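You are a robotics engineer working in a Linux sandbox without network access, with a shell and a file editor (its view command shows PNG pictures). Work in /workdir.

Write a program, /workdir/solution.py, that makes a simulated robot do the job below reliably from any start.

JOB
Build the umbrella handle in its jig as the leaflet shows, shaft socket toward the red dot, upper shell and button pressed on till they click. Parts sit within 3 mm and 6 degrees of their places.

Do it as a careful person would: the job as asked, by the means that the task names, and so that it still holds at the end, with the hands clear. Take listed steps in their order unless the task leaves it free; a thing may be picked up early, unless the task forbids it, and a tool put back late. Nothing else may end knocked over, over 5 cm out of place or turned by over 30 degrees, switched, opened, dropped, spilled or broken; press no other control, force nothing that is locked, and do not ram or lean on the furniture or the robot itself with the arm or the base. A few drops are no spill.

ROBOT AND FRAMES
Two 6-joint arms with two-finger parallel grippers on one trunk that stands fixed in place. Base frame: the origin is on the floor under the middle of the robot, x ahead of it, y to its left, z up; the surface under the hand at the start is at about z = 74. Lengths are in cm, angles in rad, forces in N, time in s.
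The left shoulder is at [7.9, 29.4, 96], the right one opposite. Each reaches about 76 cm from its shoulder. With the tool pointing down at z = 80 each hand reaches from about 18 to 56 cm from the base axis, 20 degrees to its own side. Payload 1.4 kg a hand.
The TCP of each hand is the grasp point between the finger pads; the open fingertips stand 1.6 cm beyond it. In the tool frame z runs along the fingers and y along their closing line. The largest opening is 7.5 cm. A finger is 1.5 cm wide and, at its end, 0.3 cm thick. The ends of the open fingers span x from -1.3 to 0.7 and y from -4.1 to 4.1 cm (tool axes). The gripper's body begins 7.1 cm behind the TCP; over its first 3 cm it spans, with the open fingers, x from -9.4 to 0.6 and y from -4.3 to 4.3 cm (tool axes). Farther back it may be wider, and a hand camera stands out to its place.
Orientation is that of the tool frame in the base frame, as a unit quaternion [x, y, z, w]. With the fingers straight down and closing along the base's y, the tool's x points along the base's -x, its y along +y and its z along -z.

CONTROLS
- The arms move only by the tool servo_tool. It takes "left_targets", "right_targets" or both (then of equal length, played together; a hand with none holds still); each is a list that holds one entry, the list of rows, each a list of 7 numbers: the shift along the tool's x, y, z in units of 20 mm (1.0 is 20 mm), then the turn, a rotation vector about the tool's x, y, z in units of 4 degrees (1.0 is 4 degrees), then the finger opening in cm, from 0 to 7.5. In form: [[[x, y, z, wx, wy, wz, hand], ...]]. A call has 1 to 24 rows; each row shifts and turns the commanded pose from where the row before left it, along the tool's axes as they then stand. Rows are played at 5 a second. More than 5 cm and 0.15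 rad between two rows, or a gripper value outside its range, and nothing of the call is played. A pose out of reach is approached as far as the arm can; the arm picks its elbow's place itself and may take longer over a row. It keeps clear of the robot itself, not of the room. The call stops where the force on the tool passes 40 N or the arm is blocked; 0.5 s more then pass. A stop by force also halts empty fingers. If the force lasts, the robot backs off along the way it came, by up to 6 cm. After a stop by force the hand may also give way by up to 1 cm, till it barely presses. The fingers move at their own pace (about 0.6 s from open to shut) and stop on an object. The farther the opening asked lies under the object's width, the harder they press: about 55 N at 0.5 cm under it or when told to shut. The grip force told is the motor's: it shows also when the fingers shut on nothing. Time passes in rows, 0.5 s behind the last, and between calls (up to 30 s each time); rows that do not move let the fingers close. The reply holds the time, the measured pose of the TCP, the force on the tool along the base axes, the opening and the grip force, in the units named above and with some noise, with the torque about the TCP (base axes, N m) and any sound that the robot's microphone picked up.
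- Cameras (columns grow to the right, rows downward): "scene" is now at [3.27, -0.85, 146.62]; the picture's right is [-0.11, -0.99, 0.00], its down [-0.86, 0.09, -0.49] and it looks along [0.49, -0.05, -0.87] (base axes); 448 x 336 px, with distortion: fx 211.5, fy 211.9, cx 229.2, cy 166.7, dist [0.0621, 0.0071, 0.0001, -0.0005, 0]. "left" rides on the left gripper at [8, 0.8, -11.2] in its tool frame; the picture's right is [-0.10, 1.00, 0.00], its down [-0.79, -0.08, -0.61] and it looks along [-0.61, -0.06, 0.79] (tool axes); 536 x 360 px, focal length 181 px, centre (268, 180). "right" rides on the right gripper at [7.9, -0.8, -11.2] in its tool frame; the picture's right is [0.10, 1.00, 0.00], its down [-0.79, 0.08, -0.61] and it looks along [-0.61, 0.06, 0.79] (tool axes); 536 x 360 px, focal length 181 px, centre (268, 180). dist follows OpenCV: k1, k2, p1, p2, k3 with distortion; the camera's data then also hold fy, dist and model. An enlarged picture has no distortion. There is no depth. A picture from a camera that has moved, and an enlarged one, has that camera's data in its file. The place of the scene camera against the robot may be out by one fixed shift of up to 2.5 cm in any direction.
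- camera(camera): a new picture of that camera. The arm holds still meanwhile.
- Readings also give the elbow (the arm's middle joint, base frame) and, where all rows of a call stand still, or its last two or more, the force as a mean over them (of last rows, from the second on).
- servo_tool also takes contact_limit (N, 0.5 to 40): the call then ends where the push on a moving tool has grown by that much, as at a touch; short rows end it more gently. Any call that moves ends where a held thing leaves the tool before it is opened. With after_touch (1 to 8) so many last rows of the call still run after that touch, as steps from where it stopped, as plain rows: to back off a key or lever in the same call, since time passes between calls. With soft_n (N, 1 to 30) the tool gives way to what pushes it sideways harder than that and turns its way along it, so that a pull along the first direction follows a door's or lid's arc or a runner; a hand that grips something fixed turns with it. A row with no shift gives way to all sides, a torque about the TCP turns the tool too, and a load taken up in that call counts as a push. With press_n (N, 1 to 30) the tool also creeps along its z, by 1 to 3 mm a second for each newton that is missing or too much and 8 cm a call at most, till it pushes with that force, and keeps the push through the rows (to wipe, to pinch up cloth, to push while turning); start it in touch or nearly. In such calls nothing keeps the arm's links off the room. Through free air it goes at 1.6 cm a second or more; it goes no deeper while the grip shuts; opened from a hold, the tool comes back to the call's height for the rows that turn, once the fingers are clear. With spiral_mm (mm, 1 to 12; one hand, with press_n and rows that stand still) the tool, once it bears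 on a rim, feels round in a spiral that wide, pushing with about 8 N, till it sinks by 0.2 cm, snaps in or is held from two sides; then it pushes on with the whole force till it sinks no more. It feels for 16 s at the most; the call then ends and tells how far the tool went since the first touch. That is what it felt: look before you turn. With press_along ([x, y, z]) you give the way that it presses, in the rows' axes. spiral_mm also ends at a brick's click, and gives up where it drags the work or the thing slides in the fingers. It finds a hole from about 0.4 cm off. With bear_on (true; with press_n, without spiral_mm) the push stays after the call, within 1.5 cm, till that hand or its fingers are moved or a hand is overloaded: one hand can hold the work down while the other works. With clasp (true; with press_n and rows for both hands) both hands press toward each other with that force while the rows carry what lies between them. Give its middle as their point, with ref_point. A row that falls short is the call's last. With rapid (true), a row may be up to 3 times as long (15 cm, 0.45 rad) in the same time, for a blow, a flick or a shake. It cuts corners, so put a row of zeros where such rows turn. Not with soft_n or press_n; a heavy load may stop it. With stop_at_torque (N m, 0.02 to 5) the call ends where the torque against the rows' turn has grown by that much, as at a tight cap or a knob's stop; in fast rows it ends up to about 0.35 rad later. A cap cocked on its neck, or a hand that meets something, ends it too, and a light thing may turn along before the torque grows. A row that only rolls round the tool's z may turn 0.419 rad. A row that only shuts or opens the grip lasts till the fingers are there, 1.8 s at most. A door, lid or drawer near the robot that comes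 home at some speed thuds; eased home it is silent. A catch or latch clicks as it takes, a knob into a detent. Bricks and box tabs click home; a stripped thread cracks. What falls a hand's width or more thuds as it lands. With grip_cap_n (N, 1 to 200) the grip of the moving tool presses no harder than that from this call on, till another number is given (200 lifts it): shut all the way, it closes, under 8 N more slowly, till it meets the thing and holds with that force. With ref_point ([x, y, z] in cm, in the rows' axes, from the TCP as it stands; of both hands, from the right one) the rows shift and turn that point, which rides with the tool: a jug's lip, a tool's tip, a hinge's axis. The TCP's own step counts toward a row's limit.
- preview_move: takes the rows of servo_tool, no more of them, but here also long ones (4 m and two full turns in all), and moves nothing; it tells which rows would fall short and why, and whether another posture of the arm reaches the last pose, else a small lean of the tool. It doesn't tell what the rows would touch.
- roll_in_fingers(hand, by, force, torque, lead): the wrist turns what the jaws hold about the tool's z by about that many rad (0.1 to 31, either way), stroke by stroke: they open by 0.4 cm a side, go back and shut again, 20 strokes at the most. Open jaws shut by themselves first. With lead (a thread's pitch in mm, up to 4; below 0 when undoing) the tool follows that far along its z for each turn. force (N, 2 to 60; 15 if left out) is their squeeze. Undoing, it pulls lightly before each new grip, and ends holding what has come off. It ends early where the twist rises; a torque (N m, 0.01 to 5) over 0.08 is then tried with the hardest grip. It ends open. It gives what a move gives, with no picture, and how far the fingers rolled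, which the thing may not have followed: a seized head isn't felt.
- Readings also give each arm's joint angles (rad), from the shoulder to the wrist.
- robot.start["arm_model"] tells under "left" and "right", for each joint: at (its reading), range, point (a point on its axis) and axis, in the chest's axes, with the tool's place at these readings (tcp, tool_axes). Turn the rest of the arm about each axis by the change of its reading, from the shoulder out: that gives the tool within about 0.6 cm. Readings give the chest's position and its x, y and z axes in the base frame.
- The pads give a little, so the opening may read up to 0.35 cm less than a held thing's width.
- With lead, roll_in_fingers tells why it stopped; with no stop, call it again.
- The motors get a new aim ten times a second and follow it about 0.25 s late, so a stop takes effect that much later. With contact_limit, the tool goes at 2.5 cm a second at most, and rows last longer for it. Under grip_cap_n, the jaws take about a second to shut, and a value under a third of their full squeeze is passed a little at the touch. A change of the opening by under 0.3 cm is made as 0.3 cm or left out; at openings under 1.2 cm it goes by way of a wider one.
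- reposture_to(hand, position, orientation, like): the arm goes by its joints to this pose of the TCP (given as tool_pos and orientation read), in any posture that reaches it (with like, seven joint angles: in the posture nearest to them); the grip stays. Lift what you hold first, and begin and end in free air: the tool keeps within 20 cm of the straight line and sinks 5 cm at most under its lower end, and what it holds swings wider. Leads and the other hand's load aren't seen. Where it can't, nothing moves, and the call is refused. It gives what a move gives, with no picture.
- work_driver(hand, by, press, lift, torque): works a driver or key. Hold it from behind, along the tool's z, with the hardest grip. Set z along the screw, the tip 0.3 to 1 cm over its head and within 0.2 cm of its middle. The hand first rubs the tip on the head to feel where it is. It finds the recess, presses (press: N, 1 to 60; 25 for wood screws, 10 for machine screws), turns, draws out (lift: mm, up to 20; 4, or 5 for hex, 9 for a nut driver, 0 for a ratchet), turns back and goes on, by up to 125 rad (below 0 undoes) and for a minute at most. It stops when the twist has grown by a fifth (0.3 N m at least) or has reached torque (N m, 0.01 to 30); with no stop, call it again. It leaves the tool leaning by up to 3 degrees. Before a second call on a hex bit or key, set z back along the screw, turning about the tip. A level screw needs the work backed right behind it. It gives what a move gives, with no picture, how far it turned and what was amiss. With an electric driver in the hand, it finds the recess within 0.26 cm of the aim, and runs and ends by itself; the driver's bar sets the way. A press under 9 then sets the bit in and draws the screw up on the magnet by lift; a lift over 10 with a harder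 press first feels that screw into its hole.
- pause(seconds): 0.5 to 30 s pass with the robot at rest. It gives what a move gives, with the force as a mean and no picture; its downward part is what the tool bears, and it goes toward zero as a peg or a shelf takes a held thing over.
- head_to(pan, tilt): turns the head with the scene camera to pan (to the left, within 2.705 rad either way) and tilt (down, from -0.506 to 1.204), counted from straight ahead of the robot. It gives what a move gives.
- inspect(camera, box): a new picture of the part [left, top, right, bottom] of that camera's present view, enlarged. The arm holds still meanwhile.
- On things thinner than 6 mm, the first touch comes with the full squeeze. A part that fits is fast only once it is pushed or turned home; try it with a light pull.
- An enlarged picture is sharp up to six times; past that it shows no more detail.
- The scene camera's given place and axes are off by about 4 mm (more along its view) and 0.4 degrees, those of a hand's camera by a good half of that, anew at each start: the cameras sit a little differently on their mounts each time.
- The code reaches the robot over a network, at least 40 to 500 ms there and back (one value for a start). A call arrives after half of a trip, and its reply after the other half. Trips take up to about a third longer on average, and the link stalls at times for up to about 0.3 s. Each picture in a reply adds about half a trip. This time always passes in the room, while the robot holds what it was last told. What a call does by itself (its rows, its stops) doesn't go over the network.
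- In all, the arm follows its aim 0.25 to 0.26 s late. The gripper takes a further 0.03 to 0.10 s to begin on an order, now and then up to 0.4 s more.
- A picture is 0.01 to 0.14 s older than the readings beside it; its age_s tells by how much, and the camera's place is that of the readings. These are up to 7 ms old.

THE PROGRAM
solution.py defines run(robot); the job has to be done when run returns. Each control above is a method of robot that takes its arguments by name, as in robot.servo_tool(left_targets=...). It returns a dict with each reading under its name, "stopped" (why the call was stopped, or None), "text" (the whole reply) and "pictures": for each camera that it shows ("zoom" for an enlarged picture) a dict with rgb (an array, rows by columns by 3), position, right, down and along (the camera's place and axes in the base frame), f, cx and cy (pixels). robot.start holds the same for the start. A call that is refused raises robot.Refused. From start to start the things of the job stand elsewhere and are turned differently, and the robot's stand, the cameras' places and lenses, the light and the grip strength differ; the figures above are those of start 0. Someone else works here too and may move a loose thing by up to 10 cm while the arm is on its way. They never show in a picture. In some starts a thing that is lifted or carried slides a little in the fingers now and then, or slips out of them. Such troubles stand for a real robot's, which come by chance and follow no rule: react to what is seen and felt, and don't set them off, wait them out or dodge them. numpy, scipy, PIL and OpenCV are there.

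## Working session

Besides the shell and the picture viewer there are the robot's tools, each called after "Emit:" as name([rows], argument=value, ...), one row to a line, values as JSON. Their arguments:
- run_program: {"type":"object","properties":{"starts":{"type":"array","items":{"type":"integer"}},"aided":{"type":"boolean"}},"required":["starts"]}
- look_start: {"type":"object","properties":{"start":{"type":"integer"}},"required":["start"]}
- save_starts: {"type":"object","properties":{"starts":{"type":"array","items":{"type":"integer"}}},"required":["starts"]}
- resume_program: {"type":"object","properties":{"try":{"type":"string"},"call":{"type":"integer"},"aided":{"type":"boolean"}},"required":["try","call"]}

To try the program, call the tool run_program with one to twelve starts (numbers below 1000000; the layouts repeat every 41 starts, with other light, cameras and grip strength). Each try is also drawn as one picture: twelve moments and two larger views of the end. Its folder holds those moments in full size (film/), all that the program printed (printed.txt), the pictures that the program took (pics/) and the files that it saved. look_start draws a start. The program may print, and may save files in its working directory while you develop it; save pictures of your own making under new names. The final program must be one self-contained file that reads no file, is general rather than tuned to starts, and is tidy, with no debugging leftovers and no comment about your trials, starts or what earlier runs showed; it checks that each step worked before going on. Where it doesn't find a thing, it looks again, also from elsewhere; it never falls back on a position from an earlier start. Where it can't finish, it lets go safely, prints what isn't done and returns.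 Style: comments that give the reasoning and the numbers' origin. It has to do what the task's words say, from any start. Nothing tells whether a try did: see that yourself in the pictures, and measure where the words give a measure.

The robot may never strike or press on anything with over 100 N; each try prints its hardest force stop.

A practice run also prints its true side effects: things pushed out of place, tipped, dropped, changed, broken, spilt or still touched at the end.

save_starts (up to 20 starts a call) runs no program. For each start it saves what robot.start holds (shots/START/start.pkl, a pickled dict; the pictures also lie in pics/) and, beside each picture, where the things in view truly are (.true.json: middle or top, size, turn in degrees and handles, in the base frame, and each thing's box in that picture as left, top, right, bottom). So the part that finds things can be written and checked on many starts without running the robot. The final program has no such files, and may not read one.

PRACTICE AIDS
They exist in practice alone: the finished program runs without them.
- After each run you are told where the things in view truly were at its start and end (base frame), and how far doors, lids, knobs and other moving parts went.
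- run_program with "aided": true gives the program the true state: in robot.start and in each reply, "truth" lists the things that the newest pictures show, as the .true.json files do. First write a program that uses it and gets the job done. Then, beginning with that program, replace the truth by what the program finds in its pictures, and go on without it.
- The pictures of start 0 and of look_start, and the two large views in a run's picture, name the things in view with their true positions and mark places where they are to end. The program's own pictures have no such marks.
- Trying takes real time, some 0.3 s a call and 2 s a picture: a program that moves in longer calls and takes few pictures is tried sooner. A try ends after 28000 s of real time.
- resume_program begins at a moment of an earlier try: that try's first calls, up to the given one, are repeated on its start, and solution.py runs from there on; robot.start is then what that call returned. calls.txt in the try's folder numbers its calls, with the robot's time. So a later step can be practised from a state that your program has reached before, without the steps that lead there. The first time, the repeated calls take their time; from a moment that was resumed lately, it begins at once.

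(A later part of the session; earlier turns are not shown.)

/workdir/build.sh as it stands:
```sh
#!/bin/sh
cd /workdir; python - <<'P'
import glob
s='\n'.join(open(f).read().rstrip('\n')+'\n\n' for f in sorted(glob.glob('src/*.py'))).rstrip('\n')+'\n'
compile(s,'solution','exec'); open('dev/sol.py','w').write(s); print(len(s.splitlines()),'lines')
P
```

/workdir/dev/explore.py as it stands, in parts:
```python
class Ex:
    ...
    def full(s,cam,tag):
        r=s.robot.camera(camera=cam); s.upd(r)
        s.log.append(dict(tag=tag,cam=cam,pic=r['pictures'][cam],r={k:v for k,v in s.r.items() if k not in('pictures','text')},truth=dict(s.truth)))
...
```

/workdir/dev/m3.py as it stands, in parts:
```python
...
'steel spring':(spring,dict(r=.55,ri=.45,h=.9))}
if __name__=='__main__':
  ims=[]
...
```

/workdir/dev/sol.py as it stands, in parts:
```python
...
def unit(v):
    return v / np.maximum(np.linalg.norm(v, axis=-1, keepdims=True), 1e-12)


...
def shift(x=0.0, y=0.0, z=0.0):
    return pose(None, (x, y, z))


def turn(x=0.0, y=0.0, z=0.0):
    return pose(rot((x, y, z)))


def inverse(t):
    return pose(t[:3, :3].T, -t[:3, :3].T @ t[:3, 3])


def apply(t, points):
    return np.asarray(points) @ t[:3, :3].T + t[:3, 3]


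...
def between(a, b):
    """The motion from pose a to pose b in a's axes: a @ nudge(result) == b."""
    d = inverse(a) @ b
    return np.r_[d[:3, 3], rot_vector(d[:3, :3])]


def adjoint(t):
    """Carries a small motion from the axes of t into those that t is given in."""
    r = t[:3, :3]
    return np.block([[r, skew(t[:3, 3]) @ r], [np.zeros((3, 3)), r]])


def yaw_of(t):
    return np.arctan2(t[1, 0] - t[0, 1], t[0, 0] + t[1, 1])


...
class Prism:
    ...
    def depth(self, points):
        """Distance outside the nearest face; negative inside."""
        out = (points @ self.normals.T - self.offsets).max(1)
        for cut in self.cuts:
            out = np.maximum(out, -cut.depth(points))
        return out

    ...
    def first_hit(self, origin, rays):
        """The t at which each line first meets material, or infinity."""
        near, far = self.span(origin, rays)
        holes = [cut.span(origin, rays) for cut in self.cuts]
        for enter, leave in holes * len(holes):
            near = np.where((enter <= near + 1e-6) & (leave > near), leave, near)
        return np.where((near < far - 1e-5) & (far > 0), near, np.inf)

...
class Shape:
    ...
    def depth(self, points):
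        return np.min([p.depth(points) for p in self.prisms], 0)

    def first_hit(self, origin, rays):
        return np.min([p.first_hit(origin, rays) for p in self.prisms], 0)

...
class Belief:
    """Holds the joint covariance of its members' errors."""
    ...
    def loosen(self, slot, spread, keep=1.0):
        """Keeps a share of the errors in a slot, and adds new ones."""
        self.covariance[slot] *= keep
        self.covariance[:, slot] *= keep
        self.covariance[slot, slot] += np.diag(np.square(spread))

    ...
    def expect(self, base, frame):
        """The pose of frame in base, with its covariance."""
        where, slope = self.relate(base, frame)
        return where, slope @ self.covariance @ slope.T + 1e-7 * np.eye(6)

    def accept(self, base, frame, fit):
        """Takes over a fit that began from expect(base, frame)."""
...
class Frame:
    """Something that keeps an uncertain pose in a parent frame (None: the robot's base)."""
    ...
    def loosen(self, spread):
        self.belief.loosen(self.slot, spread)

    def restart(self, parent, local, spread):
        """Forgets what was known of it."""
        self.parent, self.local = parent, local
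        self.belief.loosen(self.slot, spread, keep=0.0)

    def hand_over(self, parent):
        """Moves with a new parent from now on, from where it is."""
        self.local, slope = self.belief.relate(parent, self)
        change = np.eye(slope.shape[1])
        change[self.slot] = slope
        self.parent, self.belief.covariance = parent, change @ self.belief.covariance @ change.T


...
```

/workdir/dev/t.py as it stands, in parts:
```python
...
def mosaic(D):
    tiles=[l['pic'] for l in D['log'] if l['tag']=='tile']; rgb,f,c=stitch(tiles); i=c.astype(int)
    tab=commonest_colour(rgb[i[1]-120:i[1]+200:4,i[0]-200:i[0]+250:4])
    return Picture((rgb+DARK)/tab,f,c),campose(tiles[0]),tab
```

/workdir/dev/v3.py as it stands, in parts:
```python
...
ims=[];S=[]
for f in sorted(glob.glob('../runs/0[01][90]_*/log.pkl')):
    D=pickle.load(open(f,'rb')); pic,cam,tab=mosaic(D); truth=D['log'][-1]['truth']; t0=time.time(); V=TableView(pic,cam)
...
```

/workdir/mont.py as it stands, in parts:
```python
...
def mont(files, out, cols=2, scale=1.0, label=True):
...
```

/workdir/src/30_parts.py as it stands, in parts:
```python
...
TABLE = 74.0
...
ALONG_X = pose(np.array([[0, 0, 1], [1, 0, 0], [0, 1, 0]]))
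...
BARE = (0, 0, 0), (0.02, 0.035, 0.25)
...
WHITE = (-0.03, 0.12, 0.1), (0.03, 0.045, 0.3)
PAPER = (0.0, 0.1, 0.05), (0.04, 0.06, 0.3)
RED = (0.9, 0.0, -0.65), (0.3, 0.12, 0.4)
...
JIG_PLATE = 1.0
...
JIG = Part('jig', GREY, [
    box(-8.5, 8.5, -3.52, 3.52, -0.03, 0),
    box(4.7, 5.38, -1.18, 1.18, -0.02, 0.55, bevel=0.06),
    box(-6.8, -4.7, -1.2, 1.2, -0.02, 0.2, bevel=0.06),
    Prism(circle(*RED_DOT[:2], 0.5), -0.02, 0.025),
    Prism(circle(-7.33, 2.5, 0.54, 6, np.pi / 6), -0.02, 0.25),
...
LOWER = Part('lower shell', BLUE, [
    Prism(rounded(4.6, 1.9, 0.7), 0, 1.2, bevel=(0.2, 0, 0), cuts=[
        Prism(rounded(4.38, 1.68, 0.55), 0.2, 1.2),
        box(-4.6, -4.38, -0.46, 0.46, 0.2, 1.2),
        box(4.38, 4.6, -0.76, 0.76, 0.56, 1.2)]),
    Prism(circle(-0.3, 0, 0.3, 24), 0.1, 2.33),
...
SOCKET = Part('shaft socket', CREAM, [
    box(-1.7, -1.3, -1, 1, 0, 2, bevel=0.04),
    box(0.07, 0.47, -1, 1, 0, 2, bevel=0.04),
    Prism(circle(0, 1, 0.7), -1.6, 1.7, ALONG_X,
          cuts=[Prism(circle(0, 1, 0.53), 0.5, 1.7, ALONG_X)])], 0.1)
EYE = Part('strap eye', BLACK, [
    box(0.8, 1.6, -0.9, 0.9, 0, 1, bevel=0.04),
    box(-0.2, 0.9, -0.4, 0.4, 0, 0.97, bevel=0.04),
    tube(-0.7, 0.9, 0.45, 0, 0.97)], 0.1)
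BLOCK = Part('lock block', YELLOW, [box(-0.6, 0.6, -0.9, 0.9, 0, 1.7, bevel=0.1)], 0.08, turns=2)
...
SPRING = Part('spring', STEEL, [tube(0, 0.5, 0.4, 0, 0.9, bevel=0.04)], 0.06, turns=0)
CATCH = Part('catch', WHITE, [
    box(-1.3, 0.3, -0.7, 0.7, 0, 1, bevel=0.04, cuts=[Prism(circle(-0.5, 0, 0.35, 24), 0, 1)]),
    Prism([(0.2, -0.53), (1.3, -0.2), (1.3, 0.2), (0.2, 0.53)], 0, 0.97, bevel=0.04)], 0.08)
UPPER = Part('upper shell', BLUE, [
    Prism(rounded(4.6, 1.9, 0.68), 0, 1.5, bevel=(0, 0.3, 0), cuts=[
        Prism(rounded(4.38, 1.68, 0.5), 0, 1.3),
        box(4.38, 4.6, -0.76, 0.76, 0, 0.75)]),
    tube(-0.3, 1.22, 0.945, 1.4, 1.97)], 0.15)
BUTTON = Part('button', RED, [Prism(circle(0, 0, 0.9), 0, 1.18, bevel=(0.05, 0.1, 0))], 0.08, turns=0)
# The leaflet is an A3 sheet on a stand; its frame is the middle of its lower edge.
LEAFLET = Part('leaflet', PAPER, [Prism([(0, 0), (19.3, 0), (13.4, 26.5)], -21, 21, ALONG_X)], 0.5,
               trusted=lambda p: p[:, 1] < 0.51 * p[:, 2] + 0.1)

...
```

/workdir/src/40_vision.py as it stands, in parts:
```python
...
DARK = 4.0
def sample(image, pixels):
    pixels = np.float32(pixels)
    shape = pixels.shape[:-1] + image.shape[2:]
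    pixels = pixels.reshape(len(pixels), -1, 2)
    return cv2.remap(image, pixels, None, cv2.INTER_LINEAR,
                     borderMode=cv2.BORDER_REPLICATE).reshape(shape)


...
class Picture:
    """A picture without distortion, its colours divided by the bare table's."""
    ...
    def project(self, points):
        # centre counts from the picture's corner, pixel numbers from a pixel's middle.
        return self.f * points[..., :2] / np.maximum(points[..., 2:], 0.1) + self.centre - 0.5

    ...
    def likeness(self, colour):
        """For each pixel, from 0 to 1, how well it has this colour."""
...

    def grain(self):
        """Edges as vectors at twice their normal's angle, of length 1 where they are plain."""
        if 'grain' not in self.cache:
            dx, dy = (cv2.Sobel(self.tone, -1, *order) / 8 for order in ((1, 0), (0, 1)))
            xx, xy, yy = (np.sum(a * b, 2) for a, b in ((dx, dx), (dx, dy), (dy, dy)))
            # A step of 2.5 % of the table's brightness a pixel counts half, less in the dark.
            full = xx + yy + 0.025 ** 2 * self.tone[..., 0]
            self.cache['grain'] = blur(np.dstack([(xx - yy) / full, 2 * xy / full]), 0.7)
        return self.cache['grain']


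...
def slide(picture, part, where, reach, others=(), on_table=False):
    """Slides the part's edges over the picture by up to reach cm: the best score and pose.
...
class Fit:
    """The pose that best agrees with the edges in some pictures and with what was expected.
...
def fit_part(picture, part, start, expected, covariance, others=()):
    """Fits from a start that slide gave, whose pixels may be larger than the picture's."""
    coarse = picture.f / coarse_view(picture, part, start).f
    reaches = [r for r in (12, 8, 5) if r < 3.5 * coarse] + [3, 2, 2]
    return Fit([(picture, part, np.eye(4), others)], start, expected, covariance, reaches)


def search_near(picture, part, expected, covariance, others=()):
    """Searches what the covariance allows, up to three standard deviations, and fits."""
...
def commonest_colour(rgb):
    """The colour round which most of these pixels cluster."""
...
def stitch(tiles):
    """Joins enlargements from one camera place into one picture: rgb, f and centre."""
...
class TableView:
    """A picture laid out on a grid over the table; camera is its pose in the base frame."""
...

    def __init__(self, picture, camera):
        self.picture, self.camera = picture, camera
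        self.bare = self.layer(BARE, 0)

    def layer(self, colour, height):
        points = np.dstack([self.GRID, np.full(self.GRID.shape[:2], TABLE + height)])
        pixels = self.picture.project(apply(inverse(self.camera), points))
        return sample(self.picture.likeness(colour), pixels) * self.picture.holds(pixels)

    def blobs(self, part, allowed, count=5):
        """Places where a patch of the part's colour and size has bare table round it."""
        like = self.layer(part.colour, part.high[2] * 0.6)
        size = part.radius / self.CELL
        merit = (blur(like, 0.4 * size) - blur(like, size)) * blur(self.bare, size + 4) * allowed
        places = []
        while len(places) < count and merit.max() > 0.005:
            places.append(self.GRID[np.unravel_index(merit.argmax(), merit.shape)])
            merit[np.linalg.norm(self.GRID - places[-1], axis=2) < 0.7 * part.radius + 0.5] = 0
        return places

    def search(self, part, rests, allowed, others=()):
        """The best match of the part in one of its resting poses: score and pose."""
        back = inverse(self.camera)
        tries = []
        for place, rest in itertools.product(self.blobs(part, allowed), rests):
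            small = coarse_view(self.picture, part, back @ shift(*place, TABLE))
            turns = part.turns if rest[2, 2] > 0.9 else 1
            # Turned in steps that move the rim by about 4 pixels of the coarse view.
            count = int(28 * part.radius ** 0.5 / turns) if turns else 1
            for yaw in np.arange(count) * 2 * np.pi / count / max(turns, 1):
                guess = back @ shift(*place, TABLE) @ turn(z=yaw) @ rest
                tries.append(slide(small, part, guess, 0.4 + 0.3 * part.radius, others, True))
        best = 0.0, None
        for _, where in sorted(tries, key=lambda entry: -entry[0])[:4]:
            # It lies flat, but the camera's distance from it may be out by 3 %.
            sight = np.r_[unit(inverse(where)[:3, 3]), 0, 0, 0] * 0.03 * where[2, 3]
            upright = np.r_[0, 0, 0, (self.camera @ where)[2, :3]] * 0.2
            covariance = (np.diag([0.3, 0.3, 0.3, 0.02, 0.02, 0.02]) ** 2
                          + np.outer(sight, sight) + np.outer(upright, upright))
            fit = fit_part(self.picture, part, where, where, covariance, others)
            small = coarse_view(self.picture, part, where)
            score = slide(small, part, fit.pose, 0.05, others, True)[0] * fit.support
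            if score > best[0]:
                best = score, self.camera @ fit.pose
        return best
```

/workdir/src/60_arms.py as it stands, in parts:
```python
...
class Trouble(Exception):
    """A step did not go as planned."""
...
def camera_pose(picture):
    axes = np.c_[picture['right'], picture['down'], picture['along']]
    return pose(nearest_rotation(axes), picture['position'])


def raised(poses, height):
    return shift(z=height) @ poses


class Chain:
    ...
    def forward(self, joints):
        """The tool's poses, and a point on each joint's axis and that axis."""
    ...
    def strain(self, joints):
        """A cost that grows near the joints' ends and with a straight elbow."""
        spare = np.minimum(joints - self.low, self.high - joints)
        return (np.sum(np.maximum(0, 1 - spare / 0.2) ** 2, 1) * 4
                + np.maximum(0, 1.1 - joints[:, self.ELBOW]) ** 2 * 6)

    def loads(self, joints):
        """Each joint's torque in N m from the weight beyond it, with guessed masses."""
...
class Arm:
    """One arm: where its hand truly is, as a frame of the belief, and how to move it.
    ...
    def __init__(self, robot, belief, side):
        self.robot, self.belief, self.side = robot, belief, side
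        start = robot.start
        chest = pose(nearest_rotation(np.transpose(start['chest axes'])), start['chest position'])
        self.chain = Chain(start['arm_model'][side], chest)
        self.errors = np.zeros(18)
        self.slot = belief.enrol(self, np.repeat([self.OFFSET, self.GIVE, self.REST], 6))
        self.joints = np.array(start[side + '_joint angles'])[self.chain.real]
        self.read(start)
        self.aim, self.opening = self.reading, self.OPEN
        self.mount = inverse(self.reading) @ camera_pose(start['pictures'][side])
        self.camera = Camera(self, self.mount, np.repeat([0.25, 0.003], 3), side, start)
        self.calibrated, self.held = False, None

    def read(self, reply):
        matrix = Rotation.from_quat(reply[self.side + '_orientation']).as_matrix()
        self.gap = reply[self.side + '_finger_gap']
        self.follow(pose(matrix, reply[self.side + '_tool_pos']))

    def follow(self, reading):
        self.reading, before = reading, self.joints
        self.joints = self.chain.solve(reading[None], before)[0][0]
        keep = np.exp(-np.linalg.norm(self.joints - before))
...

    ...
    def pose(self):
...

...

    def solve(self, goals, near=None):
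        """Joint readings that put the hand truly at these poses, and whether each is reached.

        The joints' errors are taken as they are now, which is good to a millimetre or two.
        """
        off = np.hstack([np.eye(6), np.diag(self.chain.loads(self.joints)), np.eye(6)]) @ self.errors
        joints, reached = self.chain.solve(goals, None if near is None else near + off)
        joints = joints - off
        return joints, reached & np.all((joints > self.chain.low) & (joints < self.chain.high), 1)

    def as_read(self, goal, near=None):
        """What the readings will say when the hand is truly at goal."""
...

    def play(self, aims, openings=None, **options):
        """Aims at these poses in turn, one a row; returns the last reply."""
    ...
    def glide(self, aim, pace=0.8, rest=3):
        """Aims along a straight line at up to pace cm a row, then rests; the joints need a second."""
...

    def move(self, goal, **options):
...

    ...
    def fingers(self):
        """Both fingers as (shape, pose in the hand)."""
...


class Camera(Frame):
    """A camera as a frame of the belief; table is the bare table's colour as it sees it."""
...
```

View /workdir/tmp/a.png

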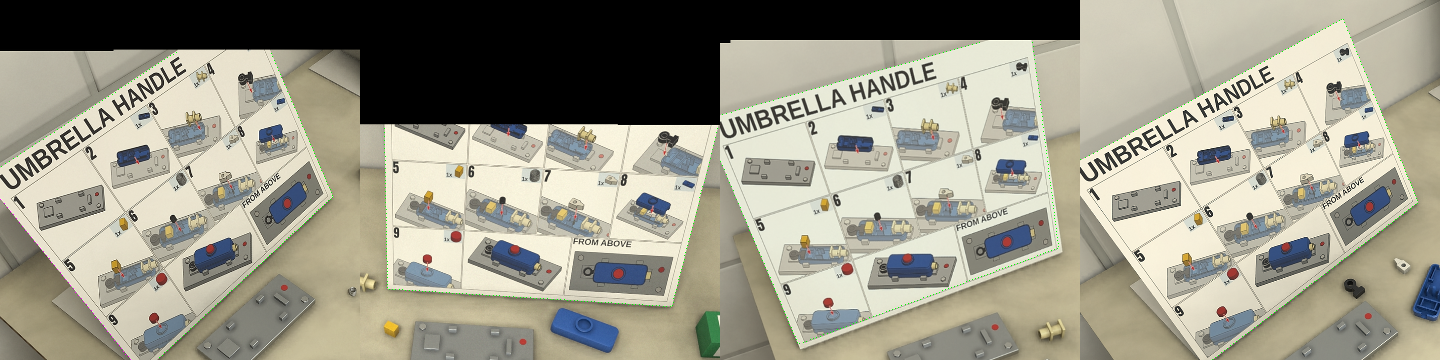

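```bash
cd /workdir; python - <<'E'
s=open('src/30_parts.py').read()
s=s.replace("(13.4, 26.5)], -21, 21, ALONG_X)], 0.5,","(15.2, 26.3)], -21.2, 21.2, ALONG_X)], 0.5,").replace("0.51 * p[:, 2]","0.58 * p[:, 2]")
s=s.replace("PAPER = (0.0, 0.1, 0.05), (0.04, 0.06, 0.3)","PAPER = (-0.025, 0.1, 0.2), (0.03, 0.04, 0.25)")
open('src/30_parts.py','w').write(s)
E
cat > src/35_steps.py <<'E'
class Grip:
    """A way to take a part: the jaws close round (x, 0), across it or end to end.

    tips is the fingertips' height over the part's foot. lift is how far over
    its seat the part is let go, so that the fingers stay clear of the shell.
    """

    def __init__(self, x, width, tips, lift, end_to_end=False):
        self.x, self.width, self.tips, self.lift = x, width, tips, lift
        self.yaw = np.pi / 2 * end_to_end

    def hand(self, yaw, pitch):
        """The hand's pose in the part's frame; pitch leans the hand toward its camera."""
        lean = turn(y=-pitch) @ np.diag([-1, 1, -1, 1.0])
        pad = apply(lean, PAD)
        lowest = pad[:, 2].min()
        middle = pad[pad[:, 2] < lowest + 0.5, 0].mean()
        return shift(self.x) @ turn(z=self.yaw + yaw) @ shift(-middle, 0, self.tips - lowest) @ lean


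# Points on the end of a pad in tool axes: 1.05 cm wide at the tip, the back at 45 degrees.
PAD = np.array([(x, 0, z) for z in np.arange(1.6, 0, -0.05) for x in np.arange(0.6, z - 2.06, -0.05)])


class Step:
    """One step of the leaflet: part goes onto base at seat.

    entry is the height over the seat at which it first may touch something.
    """

    def __init__(self, part, base, seat, entry, grips, clicks=False):
        self.part, self.base, self.seat = part, base, shift(*seat)
        self.entry, self.grips, self.clicks = entry, grips, clicks


STEPS = [
    Step(LOWER, JIG, (0, 0, 0), 0.7, [Grip(0, 3.8, 0.35, 0)]),
    Step(SOCKET, LOWER, (3.68, 0, 0.2), 0.8, [Grip(0, 3.4, 1.0, 0.1, True), Grip(0.27, 2, 1.0, 0.2)]),
    Step(EYE, LOWER, (-5.07, 0, 0.2), 1.0, [Grip(-0.85, 1.8, 0.3, 0)]),
    Step(BLOCK, LOWER, (-2.46, 0, 0.2), 0.8, [Grip(0, 1.8, 0.85, 0.25), Grip(0, 1.2, 0.85, 0.25, True)]),
    Step(SPRING, LOWER, (-0.3, 0, 0.2), 2.2, [Grip(0, 1.1, 0.25, 1.35)]),
    Step(CATCH, LOWER, (0.2, 0, 1.1), 1.3, [Grip(-0.5, 1.4, 0.35, 0.3)]),
    Step(UPPER, LOWER, (0, 0, 1.2), 1.2, [Grip(0, 3.8, 0.35, 0)], clicks=True),
    Step(BUTTON, UPPER, (-0.3, 0, 1.1), 0.9, [Grip(0, 1.8, 0.6, 0.4)], clicks=True)]

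E
cat > src/70_room.py <<'E'
# ----------------------------------------------------------------------------
# The room: where things are, what the cameras say of them, and safe ways
# ----------------------------------------------------------------------------

class Thing(Frame):
    """A part somewhere in the room; it counts once it has been seen."""

    def __init__(self, belief, part):
        super().__init__(belief)
        self.part, self.seen = part, False


def finger_points():
    """Points on a finger's skin, close together near the tip: x, y from the pad, z."""
    points = []
    for z in (1.6, 1.3, 1, 0.6, 0.1, -0.5, -1.1, -2, -3, -4, -5, -6.2):
        back = np.interp(-z, (-1.6, 2, 6.2), (-0.45, -4, -9.4))
        thick = np.interp(-z, (-1.6, 1.1, 6.5), (0.3, 0.77, 3.0))
        points += itertools.product(np.linspace(0.6, back, 4 if z > 0 else 6), (0, thick), [z])
    return np.array(points)


FINGER_POINTS = finger_points()
# Balls (x, y, z, radius) round the gripper's rail and motor and the camera, with 0.5 cm to spare.
HAND_BALLS = np.array(
    [(x, y, -8.5, 2.3) for x in (-8, -4.4, -0.8) for y in (-3.3, 0, 3.3)]
    + [(-4.4, 0, -12, 3.8), (-4.4, 0, -16.5, 4), (2, 0, -12.5, 1.5), (5, 0, -12.5, 1.5), (8.7, 0, -12.1, 3)])
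# The parts boxes are the tallest loose things on the table.
CLUTTER_HEIGHT = 4.3


class Room:
    def __init__(self, robot):
        self.robot, self.belief = robot, Belief()
        self.table = Frame(self.belief, None, shift(z=TABLE), (0, 0, 0.2, 0, 0, 0))
        self.arms = [Arm(robot, self.belief, side) for side in ('left', 'right')]
        # The head's given place may be out by 2.5 cm, its axes by 0.4 degrees.
        self.head = Frame(self.belief, None, camera_pose(robot.start['pictures']['scene']))
        self.scene = Camera(self.head, np.eye(4), np.repeat([1.5, 0.008], 3), 'scene', robot.start)
        self.things = {part: Thing(self.belief, part)
                       for part in (JIG, LEAFLET, *(step.part for step in STEPS))}
        self.overview = self.free = self.clutter = None

    def other(self, arm):
        return self.arms[arm is self.arms[0]]

    # ---- Seeing

    def bodies(self, camera, skip=None):
        """All known shapes with their poses in a camera's axes."""
        found = [(thing.part, thing.pose) for thing in self.things.values()
                 if thing.seen and thing is not skip]
        found += [(shape, arm.pose @ where) for arm in self.arms for shape, where in arm.fingers()]
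        back = inverse(camera.pose)
        return [(shape, back @ where) for shape, where in found]

    def in_front(self, camera, thing, margin=1.0):
        """The bodies that may hide some of thing from camera."""
        middle = apply(inverse(camera.pose) @ thing.pose, thing.part.middle)
        near = []
        for shape, where in self.bodies(camera, thing):
            centre = apply(where, shape.middle)
            nearest = np.clip(centre @ middle / (middle @ middle), 0, 1) * middle
            if np.linalg.norm(centre - nearest) < shape.radius + thing.part.radius + margin:
                near.append((shape, where))
        return near

    def snap(self, camera, points, margin):
        """An enlarged picture of these points and margin cm round them."""
        box = camera.box(points, margin)
        if box is None:
            return None
        zoom = self.robot.inspect(camera=camera.name, box=box)['pictures']['zoom']
        rgb, centre = zoom['rgb'], (zoom['cx'], zoom['cy'])
        if camera is not self.scene:
            arm = camera.parent
            arm.follow(camera_pose(zoom) @ inverse(arm.mount))
            self.balance(camera, Picture(rgb, zoom['f'], centre))
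        return Picture((rgb + DARK) / camera.table, zoom['f'], centre)

    def balance(self, camera, raw):
        """Takes the table's colour from where a picture should show nothing else."""
        if self.free is None:
            return
        pixels = np.mgrid[5:raw.size[0]:12, 5:raw.size[1]:12].reshape(2, -1).T
        rays, eye = raw.rays(pixels), camera.pose
        places = apply(eye, rays * (TABLE - eye[2, 3]) / np.minimum(rays @ eye[2, :3], -0.01)[:, None])
        bare = TableView.lookup(self.free, places) > 0.7
        for shape, where in self.bodies(camera):
            back = inverse(where)
            bare &= np.isinf(shape.first_hit(back[:3, 3], rays @ back[:3, :3].T))
        if bare.sum() > 60:
            camera.table = commonest_colour(raw.colours[pixels[bare, 1], pixels[bare, 0]])

    def observe(self, camera, picture, thing, least=0.6):
        """Looks for thing where it is expected, and believes the fit if it is a good one."""
        if picture is None:
            return False
        expected, covariance = self.belief.expect(camera, thing)
        fit = search_near(picture, thing.part, expected, covariance, self.in_front(camera, thing))
        off = between(expected, fit.pose)
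        # 40 is far more than chance gives to six errors, each in its standard deviations.
        good = fit.support >= least and fit.colour > 0.25 and off @ np.linalg.solve(covariance, off) < 40
        if good:
            self.belief.accept(camera, thing, fit)
        return good

    def look(self, camera, thing, least=0.6):
        """Takes a picture just large enough for thing, and observes it."""
        doubt = np.sqrt(np.linalg.eigvalsh(self.belief.expect(camera, thing)[1][:3, :3])[-1])
        picture = self.snap(camera, apply(thing.pose, thing.part.corners), 0.4 + 2.5 * doubt)
        return self.observe(camera, picture, thing, least)

    def calibrate(self, arm):
        """Finds how the camera sits on the hand from the fingers' outline at three openings."""
        views = []
        for opening in (1.5, 4.5, arm.OPEN):
            arm.grip(opening)
            tips = [(0, side * opening / 2, z) for side in (1, -1) for z in (1.6, -1.5)]
            picture = self.snap(arm.camera, apply(arm.pose, tips), 1.2)
            views += [(picture, shape, where, ()) for shape, where in arm.fingers()]
        expected, covariance = self.belief.expect(arm.camera, arm)
        fit = Fit(views, expected, expected, covariance, (30, 22, 15, 10, 6, 4, 3, 2))
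        if fit.support > 0.7:
            self.belief.accept(arm.camera, arm, fit)
            arm.calibrated = True

    def lay_down(self, thing, where, doubt):
        """Believes that thing lies on the table about there, within doubt cm."""
        local = inverse(self.table.pose) @ where
        self.seen = thing.seen = True
        thing.restart(self.table, local, np.zeros(6))
        self.let_slide(thing, doubt, doubt / thing.part.radius)

    def let_slide(self, thing, doubt, twist):
        """Allows that thing has moved on its level by about doubt cm and twist rad."""
        back = adjoint(pose(thing.pose[:3, :3].T))
        spread = back @ np.diag([doubt, doubt, 0.01, 0.003, 0.003, min(twist, 0.2)])
        self.belief.covariance[thing.slot, thing.slot] += spread @ spread.T

    def find(self, camera, picture, part, least=0.75):
        """Searches all the table in a picture for part, where no other thing is known to be."""
        thing = self.things[part]
        view = TableView(picture, camera.pose, self.table.pose[2, 3])
        rests = [shift(z=JIG_PLATE if part is JIG else 0)]
        allowed = np.ones(view.bare.shape)
        for other in self.things.values():
            if other.seen and other is not thing:
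                allowed *= view.distance_to(other.part, other.pose) > 0.3
        score, where, rest = view.search(part, rests, allowed)
        if score < least:
            return False
        # Its distance is better told by the table that it lies on than by its size.
        middle, eye = apply(where, part.middle), view.camera[:3, 3]
        height = view.level + apply(rest, part.middle)[2]
        middle = eye + (middle - eye) * (height - eye[2]) / (middle[2] - eye[2])
        level = turn(z=yaw_of(where @ inverse(rest))) @ rest
        self.lay_down(thing, shift(*(middle - level[:3, :3] @ part.middle)) @ pose(level[:3, :3]), 3.0)
        if part is JIG:
            thing.loosen((0, 0, 0.1, 0, 0, 0))
        expected, covariance = self.belief.expect(camera, thing)
        self.belief.accept(camera, thing, fit_part(picture, part, inverse(view.camera) @ where,
                                                   expected, covariance))
        return True

    def take_overview(self):
        """The table round where the head looks, stitched from twelve enlargements."""
        corners = itertools.product((-105, -35, 35), (-92, -44, 4, 52))
        boxes = [np.tile(self.scene.centre + corner, 2) + (0, 0, 80, 60) for corner in corners]
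        tiles = [self.robot.inspect(camera='scene', box=[int(v) for v in box])['pictures']['zoom']
                 for box in boxes]
        self.head.local = camera_pose(tiles[0])
        rgb, f, centre = stitch(tiles)
        u, v = centre.astype(int)
        self.scene.table = commonest_colour(rgb[v - 120:v + 200:4, u - 200:u + 250:4])
        self.overview = Picture((rgb + DARK) / self.scene.table, f, centre)

    def find_leaflet(self):
        """The leaflet stands behind the jig, 7 to 13 cm from its middle."""
        leaflet = self.things[LEAFLET]
        self.lay_down(leaflet, self.things[JIG].pose @ shift(4, 10, -JIG_PLATE), 0)
        leaflet.loosen((4, 3, 0.7, 0.02, 0.01, 0.04))
        if not self.observe(self.scene, self.overview, leaflet):
            leaflet.local = leaflet.local @ shift(y=-3)

    def chart(self):
        """Maps, in cm, how far each place is from what is not bare table, and from clutter."""
        view = TableView(self.overview, self.scene.pose, self.table.pose[2, 3])
        count, labels, stats, _ = cv2.connectedComponentsWithStats(
            cv2.morphologyEx(np.uint8(view.bare > 0.7), cv2.MORPH_OPEN, np.ones((5, 5), np.uint8)))
        jig = view.distance_to(JIG, self.things[JIG].pose) < 4
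        table = labels == np.bincount(labels[jig & (labels > 0)], minlength=2).argmax()
        self.free = cv2.distanceTransform(np.uint8(table), cv2.DIST_L2, 5) * view.CELL
        # A box is coloured at its foot and its top; that takes off its slant in the picture.
        solid = [cv2.morphologyEx(np.uint8(view.lay_out(self.overview.colourful(), height) > 0.5),
                                  cv2.MORPH_CLOSE, np.ones((25, 25), np.uint8)) for height in (0.3, 3.8)]
        # Parts are too small or too low to leave 3 cm square of it.
        clutter = cv2.morphologyEx(solid[0] & solid[1] & ~table, cv2.MORPH_OPEN, np.ones((15, 15), np.uint8))
        for part in (LOWER, UPPER, LEAFLET):
            clutter &= view.distance_to(part, self.things[part].pose) > 2
        self.clutter = cv2.distanceTransform(1 - clutter, cv2.DIST_L2, 5) * view.CELL

    # ---- Keeping clear

    def balls(self, arm, joints, openings, held=None):
        """Balls round an arm in each posture: centres and radii. held: (part, pose in hand)."""
        tools, points, _ = arm.chain.forward(joints + arm.offsets())
        wide = np.broadcast_to(openings, len(joints))[:, None, None] * (0, 0.5, 0)
        local = [(FINGER_POINTS + wide) * (1, side, 1) for side in (1, -1)]
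        local.append(np.broadcast_to(HAND_BALLS[:, :3], (len(joints), len(HAND_BALLS), 3)))
        radii = [np.zeros(2 * len(FINGER_POINTS)), HAND_BALLS[:, 3]]
        if held:
            skin = apply(held[1], held[0].point[::max(1, len(held[0].point) // 60)])
            local.append(np.broadcast_to(skin, (len(joints), *skin.shape)))
            radii.append(np.zeros(len(skin)))
        centres = [np.concatenate(local, 1) @ tools[:, :3, :3].transpose(0, 2, 1) + tools[:, None, :3, 3]]
        for start, end in ((2, 3), (3, 4)):
            parts = np.linspace(0, 1, 7 if start == 2 else 2)[:, None]
            centres.append(points[:, None, start] * (1 - parts) + points[:, None, end] * parts)
            radii.append(np.full(len(parts), 4.5))
        return np.concatenate(centres, 1), np.concatenate(radii)

    def clearance(self, arm, joints, openings, held=None, skip=(), mind_other=True):
        """For each posture, the least gap between the arm and anything, up to 3 cm."""
        centres, radii = self.balls(arm, joints, openings, held)
        points = centres.reshape(-1, 3)
        heights = points[:, 2] - self.table.pose[2, 3]
        # Fingertips are meant to come close to the table.
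        gaps = heights + 0.4
        if self.clutter is not None:
            gaps = np.minimum(gaps, np.maximum(TableView.lookup(self.clutter, points), heights - CLUTTER_HEIGHT))
        reach = np.tile(radii, len(joints)) + 3
        for thing in self.things.values():
            if thing.seen and thing not in skip and thing is not arm.held:
                local = apply(inverse(thing.pose), points)
                near = np.maximum(thing.part.low - local, local - thing.part.high).max(1) < reach
                if near.any():
                    gaps[near] = np.minimum(gaps[near], thing.part.depth(local[near]))
        gaps = gaps.reshape(len(joints), -1) - radii
        if mind_other:
            other = self.other(arm)
            theirs, their_radii = self.balls(other, other.joints[None], other.gap)
            mine, some = (np.flatnonzero((r > 0) | (np.arange(len(r)) % 12 == 0)) for r in (radii, their_radii))
            apart = np.linalg.norm(centres[:, mine, None] - theirs[0, some], axis=3) - their_radii[some]
            # The robot's own guard wants some room between the arms, too.
            gaps[:, mine] = np.minimum(gaps[:, mine], apart.min(2) - radii[mine] - 3)
        return np.minimum(gaps.min(1), 3)

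    def route(self, arm, end, level):
        """Postures on a way up to a level of the TCP, across and down to the end posture."""
        ends = np.array([arm.joints, end])
        tops = arm.chain.forward(ends)[0]
        tops[:, 2, 3] = np.maximum(tops[:, 2, 3], level)
        top_joints = arm.chain.solve(tops, ends)[0]
        corners = [ends[0], *top_joints, ends[1]]
        # 12 cm a second with an empty hand, half of that with a part.
        pace = 1.2 if arm.held else 2.4
        legs = []
        for start, stop in zip(corners, corners[1:]):
            length = np.linalg.norm((stop - start) * (50, 45, 35, 25, 25, 25))
            if length < 0.05:
                continue
            count = int(1.5 * length / pace) + 2
            parts = (np.arange(count) + 1) / count
            parts = (parts ** 2 * (3 - 2 * parts))[:, None]
            joints = start * (1 - parts) + stop * parts
            tools = arm.chain.forward(joints)[0]
            heights = arm.chain.forward(np.array([start, stop]))[0][:, 2, 3]
            tools[:, 2, 3] = heights[0] + parts[:, 0] * (heights[1] - heights[0])
            legs.append(arm.chain.solve(tools, joints)[0])
        return np.vstack([arm.joints, *legs])

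    def travel(self, arm, goal, end=None):
        """Takes the hand to goal by the lowest clear way; a part that slips then falls least."""
        if end is None:
            end, reached = (each[0] for each in arm.solve(goal[None]))
            if not reached:
                raise Trouble(f'the {arm.side} arm does not reach there')
        held = arm.held and (arm.held.part, arm.held.local)
        for level in TABLE + np.array([0, 3.5, 5, 7, 10, 14, 19, 25, 31]):
            joints = self.route(arm, end, level)
            gaps = self.clearance(arm, joints, arm.gap, held)
            # The hand strays by about 1 cm while it moves; the ends are as near as they are.
            tools = arm.chain.forward(joints)[0]
            from_ends = [np.linalg.norm(tools[:, :3, 3] - tools[i, :3, 3], axis=1) for i in (0, -1)]
            wanted = np.minimum(gaps[0] + 0.2 * from_ends[0], gaps[-1] + 0.2 * from_ends[1]) - 0.3
            if np.all(gaps >= np.minimum(wanted, 1.3 if held else 2.0)):
                last = arm.as_read(goal, end)
                arm.play([*tools[1:-1], last, last, last, last])
                return
        if np.abs(self.other(arm).joints - self.parking(self.other(arm))[1]).max() < 0.2:
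            raise Trouble(f'no clear way for the {arm.side} arm')
        self.park(self.other(arm))
        self.travel(arm, goal, end)

    @staticmethod
    def parking(arm):
        """A pose and posture drawn in beside the shoulder, out of the head's view of the table."""
        bearing = 1.2 * np.sign(arm.chain.foot[1])
        goal = shift(*arm.chain.foot, TABLE + 27) @ turn(z=bearing) @ shift(23) @ turn(y=np.pi)
        return goal, arm.solve(goal[None])[0][0]

    def park(self, arm):
        goal, joints = self.parking(arm)
        if np.abs(arm.joints - joints).max() > 0.1:
            self.travel(arm, goal, joints)

    def viewpoints(self, arm, target, distance, elevations):
        """Reachable, clear hand poses whose camera looks at target past the fingers.

        Returns their poses, postures, costs and lines of sight.
        """
        goals, sights = [], []
        for bearing, elevation, roll in itertools.product(
                np.radians(np.arange(0, 360, 15)), np.radians(elevations), np.radians([0, 45, -45, 90, -90])):
            axes = turn(z=bearing) @ turn(y=np.pi / 2 + elevation) @ turn(z=roll)
            # The line of sight lies 10 degrees off the tool's z, which keeps the fingers out of it.
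            goals.append(shift(*target) @ axes @ shift(z=-distance) @ turn(y=0.17) @ shift(*-arm.camera.local[:3, 3]))
            sights.append(axes[:3, 2])
        goals, sights = np.array(goals), np.array(sights)
        joints, reached = arm.solve(goals)
        goals, sights, joints = goals[reached], sights[reached], joints[reached]
        gaps = self.clearance(arm, joints, arm.OPEN) if len(joints) else np.zeros(0)
        costs = arm.chain.strain(joints) + 0.2 * joints[:, arm.chain.ROLL] ** 2 + 3 - gaps
        clear = gaps > 1.5
        return goals[clear], joints[clear], costs[clear], sights[clear]

E
python - <<'E'
s=open('/workdir/src/40_vision.py').read()
a=s.index("    def __init__(self, picture, camera):\n        self.picture, self.camera"); b=s.index("    def blobs(")
s=s[:a]+'''    def __init__(self, picture, camera, level):
        self.picture, self.camera, self.level = picture, camera, level
        self.bare = self.lay_out(picture.likeness(BARE), 0)

    @classmethod
    def lookup(cls, chart, points):
        cells = np.round((points[:, :2] - cls.GRID[0, 0]) / cls.CELL).astype(int)
        return chart[tuple(np.clip(cells, 0, np.array(chart.shape) - 1).T)]

    def lay_out(self, image, height):
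        """What the image shows over each cell at this height above the table."""
        points = np.dstack([self.GRID, np.full(self.GRID.shape[:2], self.level + height)])
        pixels = self.picture.project(apply(inverse(self.camera), points))
        return sample(image, pixels) * self.picture.holds(pixels)

    @classmethod
    def distance_to(cls, shape, where):
        """For each cell, how far it is from the ground that a shape covers."""
        cells = np.int32((apply(where, shape.corners)[:, 1::-1] - cls.GRID[0, 0, ::-1]) / cls.CELL)
        outside = cv2.fillConvexPoly(np.ones(cls.GRID.shape[:2], np.uint8), cv2.convexHull(cells), 0)
        return cv2.distanceTransform(outside, cv2.DIST_L2, 5) * cls.CELL

'''+s[b:]
s=s.replace("like = self.layer(part.colour, part.high[2] * 0.6)","like = self.lay_out(self.picture.likeness(part.colour), part.high[2] * 0.6)")
s=s.replace("shift(*place, TABLE)","shift(*place, self.level)")
s=s.replace("tries.append(slide(small, part, guess, 0.4 + 0.3 * part.radius, others, True))","tries.append((*slide(small, part, guess, 0.4 + 0.3 * part.radius, others, True), rest))")
s=s.replace("best = 0.0, None\n        for _, where in sorted","best = 0.0, None, None\n        for _, where, rest in sorted")
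s=s.replace("best = score, self.camera @ fit.pose","best = score, self.camera @ fit.pose, rest")
s=s.replace("resting poses: score and pose.","resting poses: score, pose and which rest.")
s=s.replace('''    def grain(self):''','''    def colourful(self):
        """1 where the colour is much stronger than any on the table, floor or paper."""
        return np.float32(np.linalg.norm(self.tone[..., 1:], axis=2) > 0.5 * self.tone[..., 0])

    def grain(self):''')
open('/workdir/src/40_vision.py','w').write(s)
s=open('/workdir/src/60_arms.py').read()
s=s.replace('''    def solve(self, goals, near=None):
        """Joint readings that put the hand truly at these poses, and whether each is reached.

        The joints' errors are taken as they are now, which is good to a millimetre or two.
        """
        off = np.hstack([np.eye(6), np.diag(self.chain.loads(self.joints)), np.eye(6)]) @ self.errors
''','''    def offsets(self):
        """How far the joints stand off their readings now; good to 2 mm for other postures."""
        return self.errors[:6] + self.errors[6:12] * self.chain.loads(self.joints) + self.errors[12:]

    def solve(self, goals, near=None):
        """Joint readings that put the hand truly at these poses, and whether each is reached."""
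        off = self.offsets()
''')
open('/workdir/src/60_arms.py','w').write(s)
s=open('/workdir/src/70_room.py').read()
s=s.replace("self.seen = thing.seen = True","thing.seen = True").replace("count, labels, stats, _ = cv2.connectedComponentsWithStats(","_, labels = cv2.connectedComponents(")
open('/workdir/src/70_room.py','w').write(s)
E
cat > src/80_job.py <<'E'
# ----------------------------------------------------------------------------
# The job
# ----------------------------------------------------------------------------

class Hold:
    """A grip with its hand pose in the part's frame."""

    def __init__(self, grip, yaw, pitch):
        self.grip, self.hand = grip, grip.hand(yaw, pitch)
        # Leaning by 15 degrees sets the pads squarest on a part.
        self.cost = ((pitch - 0.26) / 0.5) ** 2


def holds_of(step):
    # The gripper's body meets the table beyond -25 degrees, its camera beyond 48.
    flips = (0, np.pi) if step.part.turns == 1 else (0,)
    return [Hold(*each) for each in itertools.product(step.grips, flips, np.radians(np.arange(-20, 46, 5)))]


def repeats_of(part):
    """The turns about z that leave a part looking the same."""
    count = part.turns or 24
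    return np.array([turn(z=2 * np.pi * i / count) for i in range(count)])


class Job:
    def __init__(self, robot):
        self.room = Room(robot)
        self.arms, self.things = self.room.arms, self.room.things

    # ---- Finding the things

    def survey(self):
        room = self.room
        for arm in self.arms:
            room.calibrate(arm)
        for arm in self.arms:
            room.park(arm)
        room.take_overview()
        if not room.find(room.scene, room.overview, JIG):
            raise Trouble('the jig is not in sight')
        room.find_leaflet()
        for part in (LOWER, UPPER, BUTTON, EYE, BLOCK, CATCH, SOCKET, SPRING):
            room.find(room.scene, room.overview, part)
        room.chart()
        for arm in self.arms:
            self.learn_arm(arm)
            room.park(arm)
        room.chart()

    def learn_arm(self, arm):
        """Looks at the jig from three sides, which tells the errors of the joints and the head."""
        room, jig = self.room, self.things[JIG]
        used = np.zeros((0, 6))
        for distance, elevations in ((30, (60, 75)), (25, (55, 70)), (23, (45, 60))):
            goals, joints, costs, _ = room.viewpoints(arm, jig.pose[:3, 3], distance, elevations)
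            if not len(goals):
                continue
            for old in used:
                costs = costs + 2 * np.exp(-np.linalg.norm(joints - old, axis=1))
            best = costs.argmin()
            room.travel(arm, goals[best], joints[best])
            used = np.vstack([used, joints[best]])
            room.look(arm.camera, jig)

    # ---- Planning

    def rate(self, arm, hands, openings, skip):
        """The cost of each hand pose (infinite if it cannot be had), and its posture."""
        joints, reached = arm.solve(hands)
        costs = np.full(len(hands), np.inf)
        reached &= arm.solve(raised(hands, 4.0), joints)[1]
        if reached.any():
            openings = np.broadcast_to(openings, len(hands))[reached]
            gaps = self.room.clearance(arm, joints[reached], openings, skip=skip, mind_other=False)
            costs[reached] = np.where(gaps > 0.03, arm.chain.strain(joints[reached])
                                      + 8 * np.maximum(0, 0.6 - gaps), np.inf)
        return costs, joints

    def rate_holds(self, arm, step, holds, where, placing):
        """For each hold on the part at where: the least cost, and the part's turn that gives it."""
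        repeats = repeats_of(step.part)
        hands = np.array([raised(where @ repeats @ hold.hand, hold.grip.lift * placing) for hold in holds])
        spare = RELEASE_SPARE if placing else PICK_SPARE
        openings = np.repeat([hold.grip.width + spare for hold in holds], len(repeats))
        costs = self.rate(arm, hands.reshape(-1, 4, 4), openings, [self.things[step.part]])[0]
        costs = costs.reshape(len(holds), -1)
        return costs.min(1), repeats[costs.argmin(1)]

    def seat_of(self, step):
        return self.things[step.base].pose @ step.seat

    def plan(self, step):
        """The best arm and hold to take the part straight to its seat: cost, arm, hold, turn."""
        holds, options = holds_of(step), []
        for arm in self.arms:
            picks, repeats = self.rate_holds(arm, step, holds, self.things[step.part].pose, False)
            places = self.rate_holds(arm, step, holds, self.seat_of(step), True)[0]
            options += [(pick + place + hold.cost, arm, hold, repeat)
                        for pick, place, hold, repeat in zip(picks, places, holds, repeats)]
        return min(options, key=lambda option: option[0])

    # ---- Handling

    def steer(self, arm, error, tolerance, tries=6):
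        """Shifts the hand till error() is within tolerance; the joints stick by a millimetre or two."""
        for _ in range(tries):
            miss = error()
            if np.all(np.abs(miss) <= tolerance):
                return True
            arm.glide(shift(*0.8 * miss) @ arm.aim)
        return bool(np.all(np.abs(error()) <= tolerance))

    def pick(self, step, arm, hold, repeat):
        room, thing, grip = self.room, self.things[step.part], hold.grip

        def goal(height=0.0):
            return raised(thing.pose @ repeat @ hold.hand, height)

        room.travel(arm, goal(4.0))
        arm.grip(grip.width + PICK_SPARE)
        room.let_slide(thing, 0.2, 0.05)
        if not room.look(arm.camera, thing, 0.7):
            raise Trouble(f'the {step.part.name} is not where it was')
        arm.move(goal(step.part.high[2] - grip.tips + 0.5))
        if not room.look(arm.camera, thing, 0.7):
            raise Trouble(f'the {step.part.name} is not where it was')
        arm.move(goal(0.15), pace=0.4)
        room.look(arm.camera, thing)
        self.steer(arm, lambda: (goal() - arm.pose)[:3, 3], (0.12, 0.12, 0.07))
        room.look(arm.camera, thing)
        arm.grip(max(grip.width - 1.0, 0), grip_cap_n=GRIP_FORCE)
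        if not -0.4 < arm.gap - grip.width < 0.2:
            raise Trouble(f'the fingers did not close on the {step.part.name}')
        thing.hand_over(arm)
        arm.held = thing
        # The jaws have drawn it to their middle and may have turned it a little.
        thing.local = shift(y=-apply(thing.local, (grip.x, 0, step.part.middle[2]))[1]) @ thing.local
        thing.loosen((0.05, 0.05, 0.03, 0.02, 0.02, 0.04))
        arm.move(raised(arm.pose, 2.0), pace=0.5)
        room.look(arm.camera, thing)

    def post_observer(self, arm, step):
        """Brings the other hand's camera to look at the seat from another side."""
        room, helper = self.room, self.room.other(arm)
        target = apply(self.seat_of(step), step.part.middle + (0, 0, step.entry / 2))
        own = unit(target - arm.camera.pose[:3, 3])
        options = []
        for distance in (23, 28):
            goals, joints, costs, sights = room.viewpoints(helper, target, distance, (25, 35, 45))
            # Two lines of sight tell most when they cross at a right angle.
            costs = costs + 6 * (sights @ own) ** 2 + 0.2 * distance
            options += zip(costs, goals, joints)
        if not options:
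            return []
        _, goal, joints = min(options, key=lambda option: option[0])
        room.travel(helper, goal, joints)
        return [helper.camera]

    def place(self, step, arm, grip):
        room, thing, base = self.room, self.things[step.part], self.things[step.base]
        hands = raised(self.seat_of(step) @ repeats_of(step.part) @ inverse(thing.local), grip.lift)
        costs = self.rate(arm, hands, grip.width + RELEASE_SPARE, [thing])[0]
        repeat = repeats_of(step.part)[costs.argmin()]

        def goal(height):
            return raised(self.seat_of(step) @ repeat @ inverse(thing.local), height)

        def error(height):
            return apply(self.seat_of(step), (0, 0, height)) - thing.pose[:3, 3]

        def watch():
            for camera in cameras:
                points = [thing.pose[:3, 3], self.seat_of(step)[:3, 3]]
                picture = room.snap(camera, points, step.part.radius + 0.3)
                room.observe(camera, picture, base)
                room.observe(camera, picture, thing)

        room.travel(arm, goal(step.entry + 2.0))
        cameras = [arm.camera] + self.post_observer(arm, step)
        thing.loosen((0.05, 0.05, 0.05, 0.02, 0.02, 0.02))
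        for camera in cameras:
            room.look(camera, self.things[JIG])
        watch()
        arm.move(goal(step.entry + 0.4), pace=0.4)
        watch()
        self.steer(arm, lambda: error(step.entry + 0.25), (0.04, 0.04, 0.12), 8)
        watch()
        self.insert(step, arm, grip, error, watch)
        arm.aim = arm.reading
        arm.grip(grip.width + RELEASE_SPARE)
        thing.hand_over(base)
        arm.held = None
        thing.restart(base, step.seat @ repeat, (0.06, 0.06, 0.1, 0.03, 0.03, 0.03))
        arm.move(raised(arm.pose, 3.5), pace=0.5)
        watch()
        room.park(room.other(arm))

    def insert(self, step, arm, grip, error, watch):
        for turn_number in range(40):
            miss = error(grip.lift)
            if miss[2] > -0.08:
                return
            pressed = (arm.reading - arm.aim)[2, 3]
            down = 0.0 if pressed > 0.7 else min(0.2, 0.1 - miss[2])
            arm.glide(shift(*0.6 * miss[:2], -down) @ arm.aim, rest=2)
            if pressed > 0.7 and turn_number % 4 == 0:
                watch()
        raise Trouble(f'the {step.part.name} does not go in')

    def install(self, step):
        cost, arm, hold, repeat = self.plan(step)
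        if np.isinf(cost):
            raise Trouble(f'no way to take the {step.part.name} to its place')
        self.pick(step, arm, hold, repeat)
        self.place(step, arm, hold.grip)


# How much wider than a part the fingers open to take it and to let it go.
PICK_SPARE, RELEASE_SPARE = 1.4, 0.5
GRIP_FORCE = 30


def run(robot):
    job = Job(robot)
    job.survey()
    for step in STEPS:
        job.install(step)
E
./build.sh; cd dev; cat > mock.py <<'E'
from t import *
import types
class Mock:
    """Offline stand-in: replays a recorded survey, with perfect arms."""
    def __init__(s,D): s.D=D; s.start=D['start']
def offline(f):
    D=pickle.load(open(f,'rb')); job=Job(Mock(D)); room=job.room
    room.overview,room.head.local,_=mosaic(D)
    assert room.find(room.scene,room.overview,JIG); room.find_leaflet()
    ok=[room.find(room.scene,room.overview,p) for p in (LOWER,UPPER,BUTTON,EYE,BLOCK,CATCH,SOCKET,SPRING)]
    room.chart(); return job,D,ok
if __name__=='__main__':
  ims=[]
  for f in sorted(glob.glob('../runs/0[01][90]_*/log.pkl')):
    t0=time.time(); job,D,ok=offline(f); t1=time.time(); room=job.room; out=[]
    for st in STEPS:
        th=job.things[st.part]; c,arm,h,r=job.plan(st); out.append(f'{arm.side[0]}{c:.1f}@{np.degrees(np.arccos(-h.hand[2,2])):.0f}')
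        th.restart(job.things[st.base],st.seat,np.zeros(6))
    print(f[17:-8],all(ok),round(job.things[JIG].pose[2,3],2),room.scene.local[:3,3],*out,round(t1-t0),round(time.time()-t1))
    ims.append(np.uint8(np.dstack([np.clip(room.free*40,0,255),np.clip(room.free*40,0,255),255*(room.clutter==0)]))[::-1,::-1])
  mont(ims,'/workdir/tmp/a.png',4,0.45)
E
rm -f ../tmp/a.png; python mock.py
```

```text
1618 lines
1 True 75.04 [-0.476 -0.325  0.334] linf@20 l3.3@25 linf@20 r4.1@25 r1.7@25 linf@20 linf@20 r4.3@35 16 2
14 True 75.05 [-0.43  -0.053  0.695] l2.0@20 l4.9@40 l3.2@40 l4.0@15 l1.6@20 l3.5@20 linf@20 r3.8@20 12 2
17 True 75.03 [ 0.175 -0.277  0.055] l2.0@15 l5.7@10 linf@20 linf@20 l1.6@20 linf@20 linf@20 l3.8@15 14 2
21 True 75.01 [-0.07  -0.052 -0.577] l2.3@30 l3.2@15 l4.0@5 l4.0@15 l1.6@20 linf@20 l2.0@15 l3.8@15 13 2
32 True 75.03 [ 0.468  0.049 -0.404] l4.9@5 l4.2@25 l2.4@15 r4.6@35 l1.6@20 l3.4@15 linf@20 l4.1@30 11 1
37 True 75.04 [ 0.206 -0.131 -0.325] l2.2@25 linf@20 linf@20 l4.1@20 l2.3@35 l3.6@25 linf@20 l3.9@25 12 2
38 True 75.05 [ 0.532  0.24  -0.271] r2.0@15 r4.8@20 r2.4@15 r4.4@30 r1.6@20 r3.4@15 r2.1@10 r3.8@15 11 2
4 True 75.06 [-0.178 -0.13   1.029] linf@20 linf@20 linf@20 r4.1@25 linf@20 linf@20 l2.2@25 r3.9@25 16 2
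6 True 75.08 [-0.389  0.032 -0.41 ] l5.0@5 l3.2@15 l2.4@15 l4.0@15 r1.6@20 l5.6@15 l2.0@15 l3.8@15 12 2
9 True 75.06 [0.091 0.348 0.349] l2.0@20 linf@20 l2.4@15 r5.1@45 r1.7@25 l3.6@25 linf@20 l3.8@20 12 2
```

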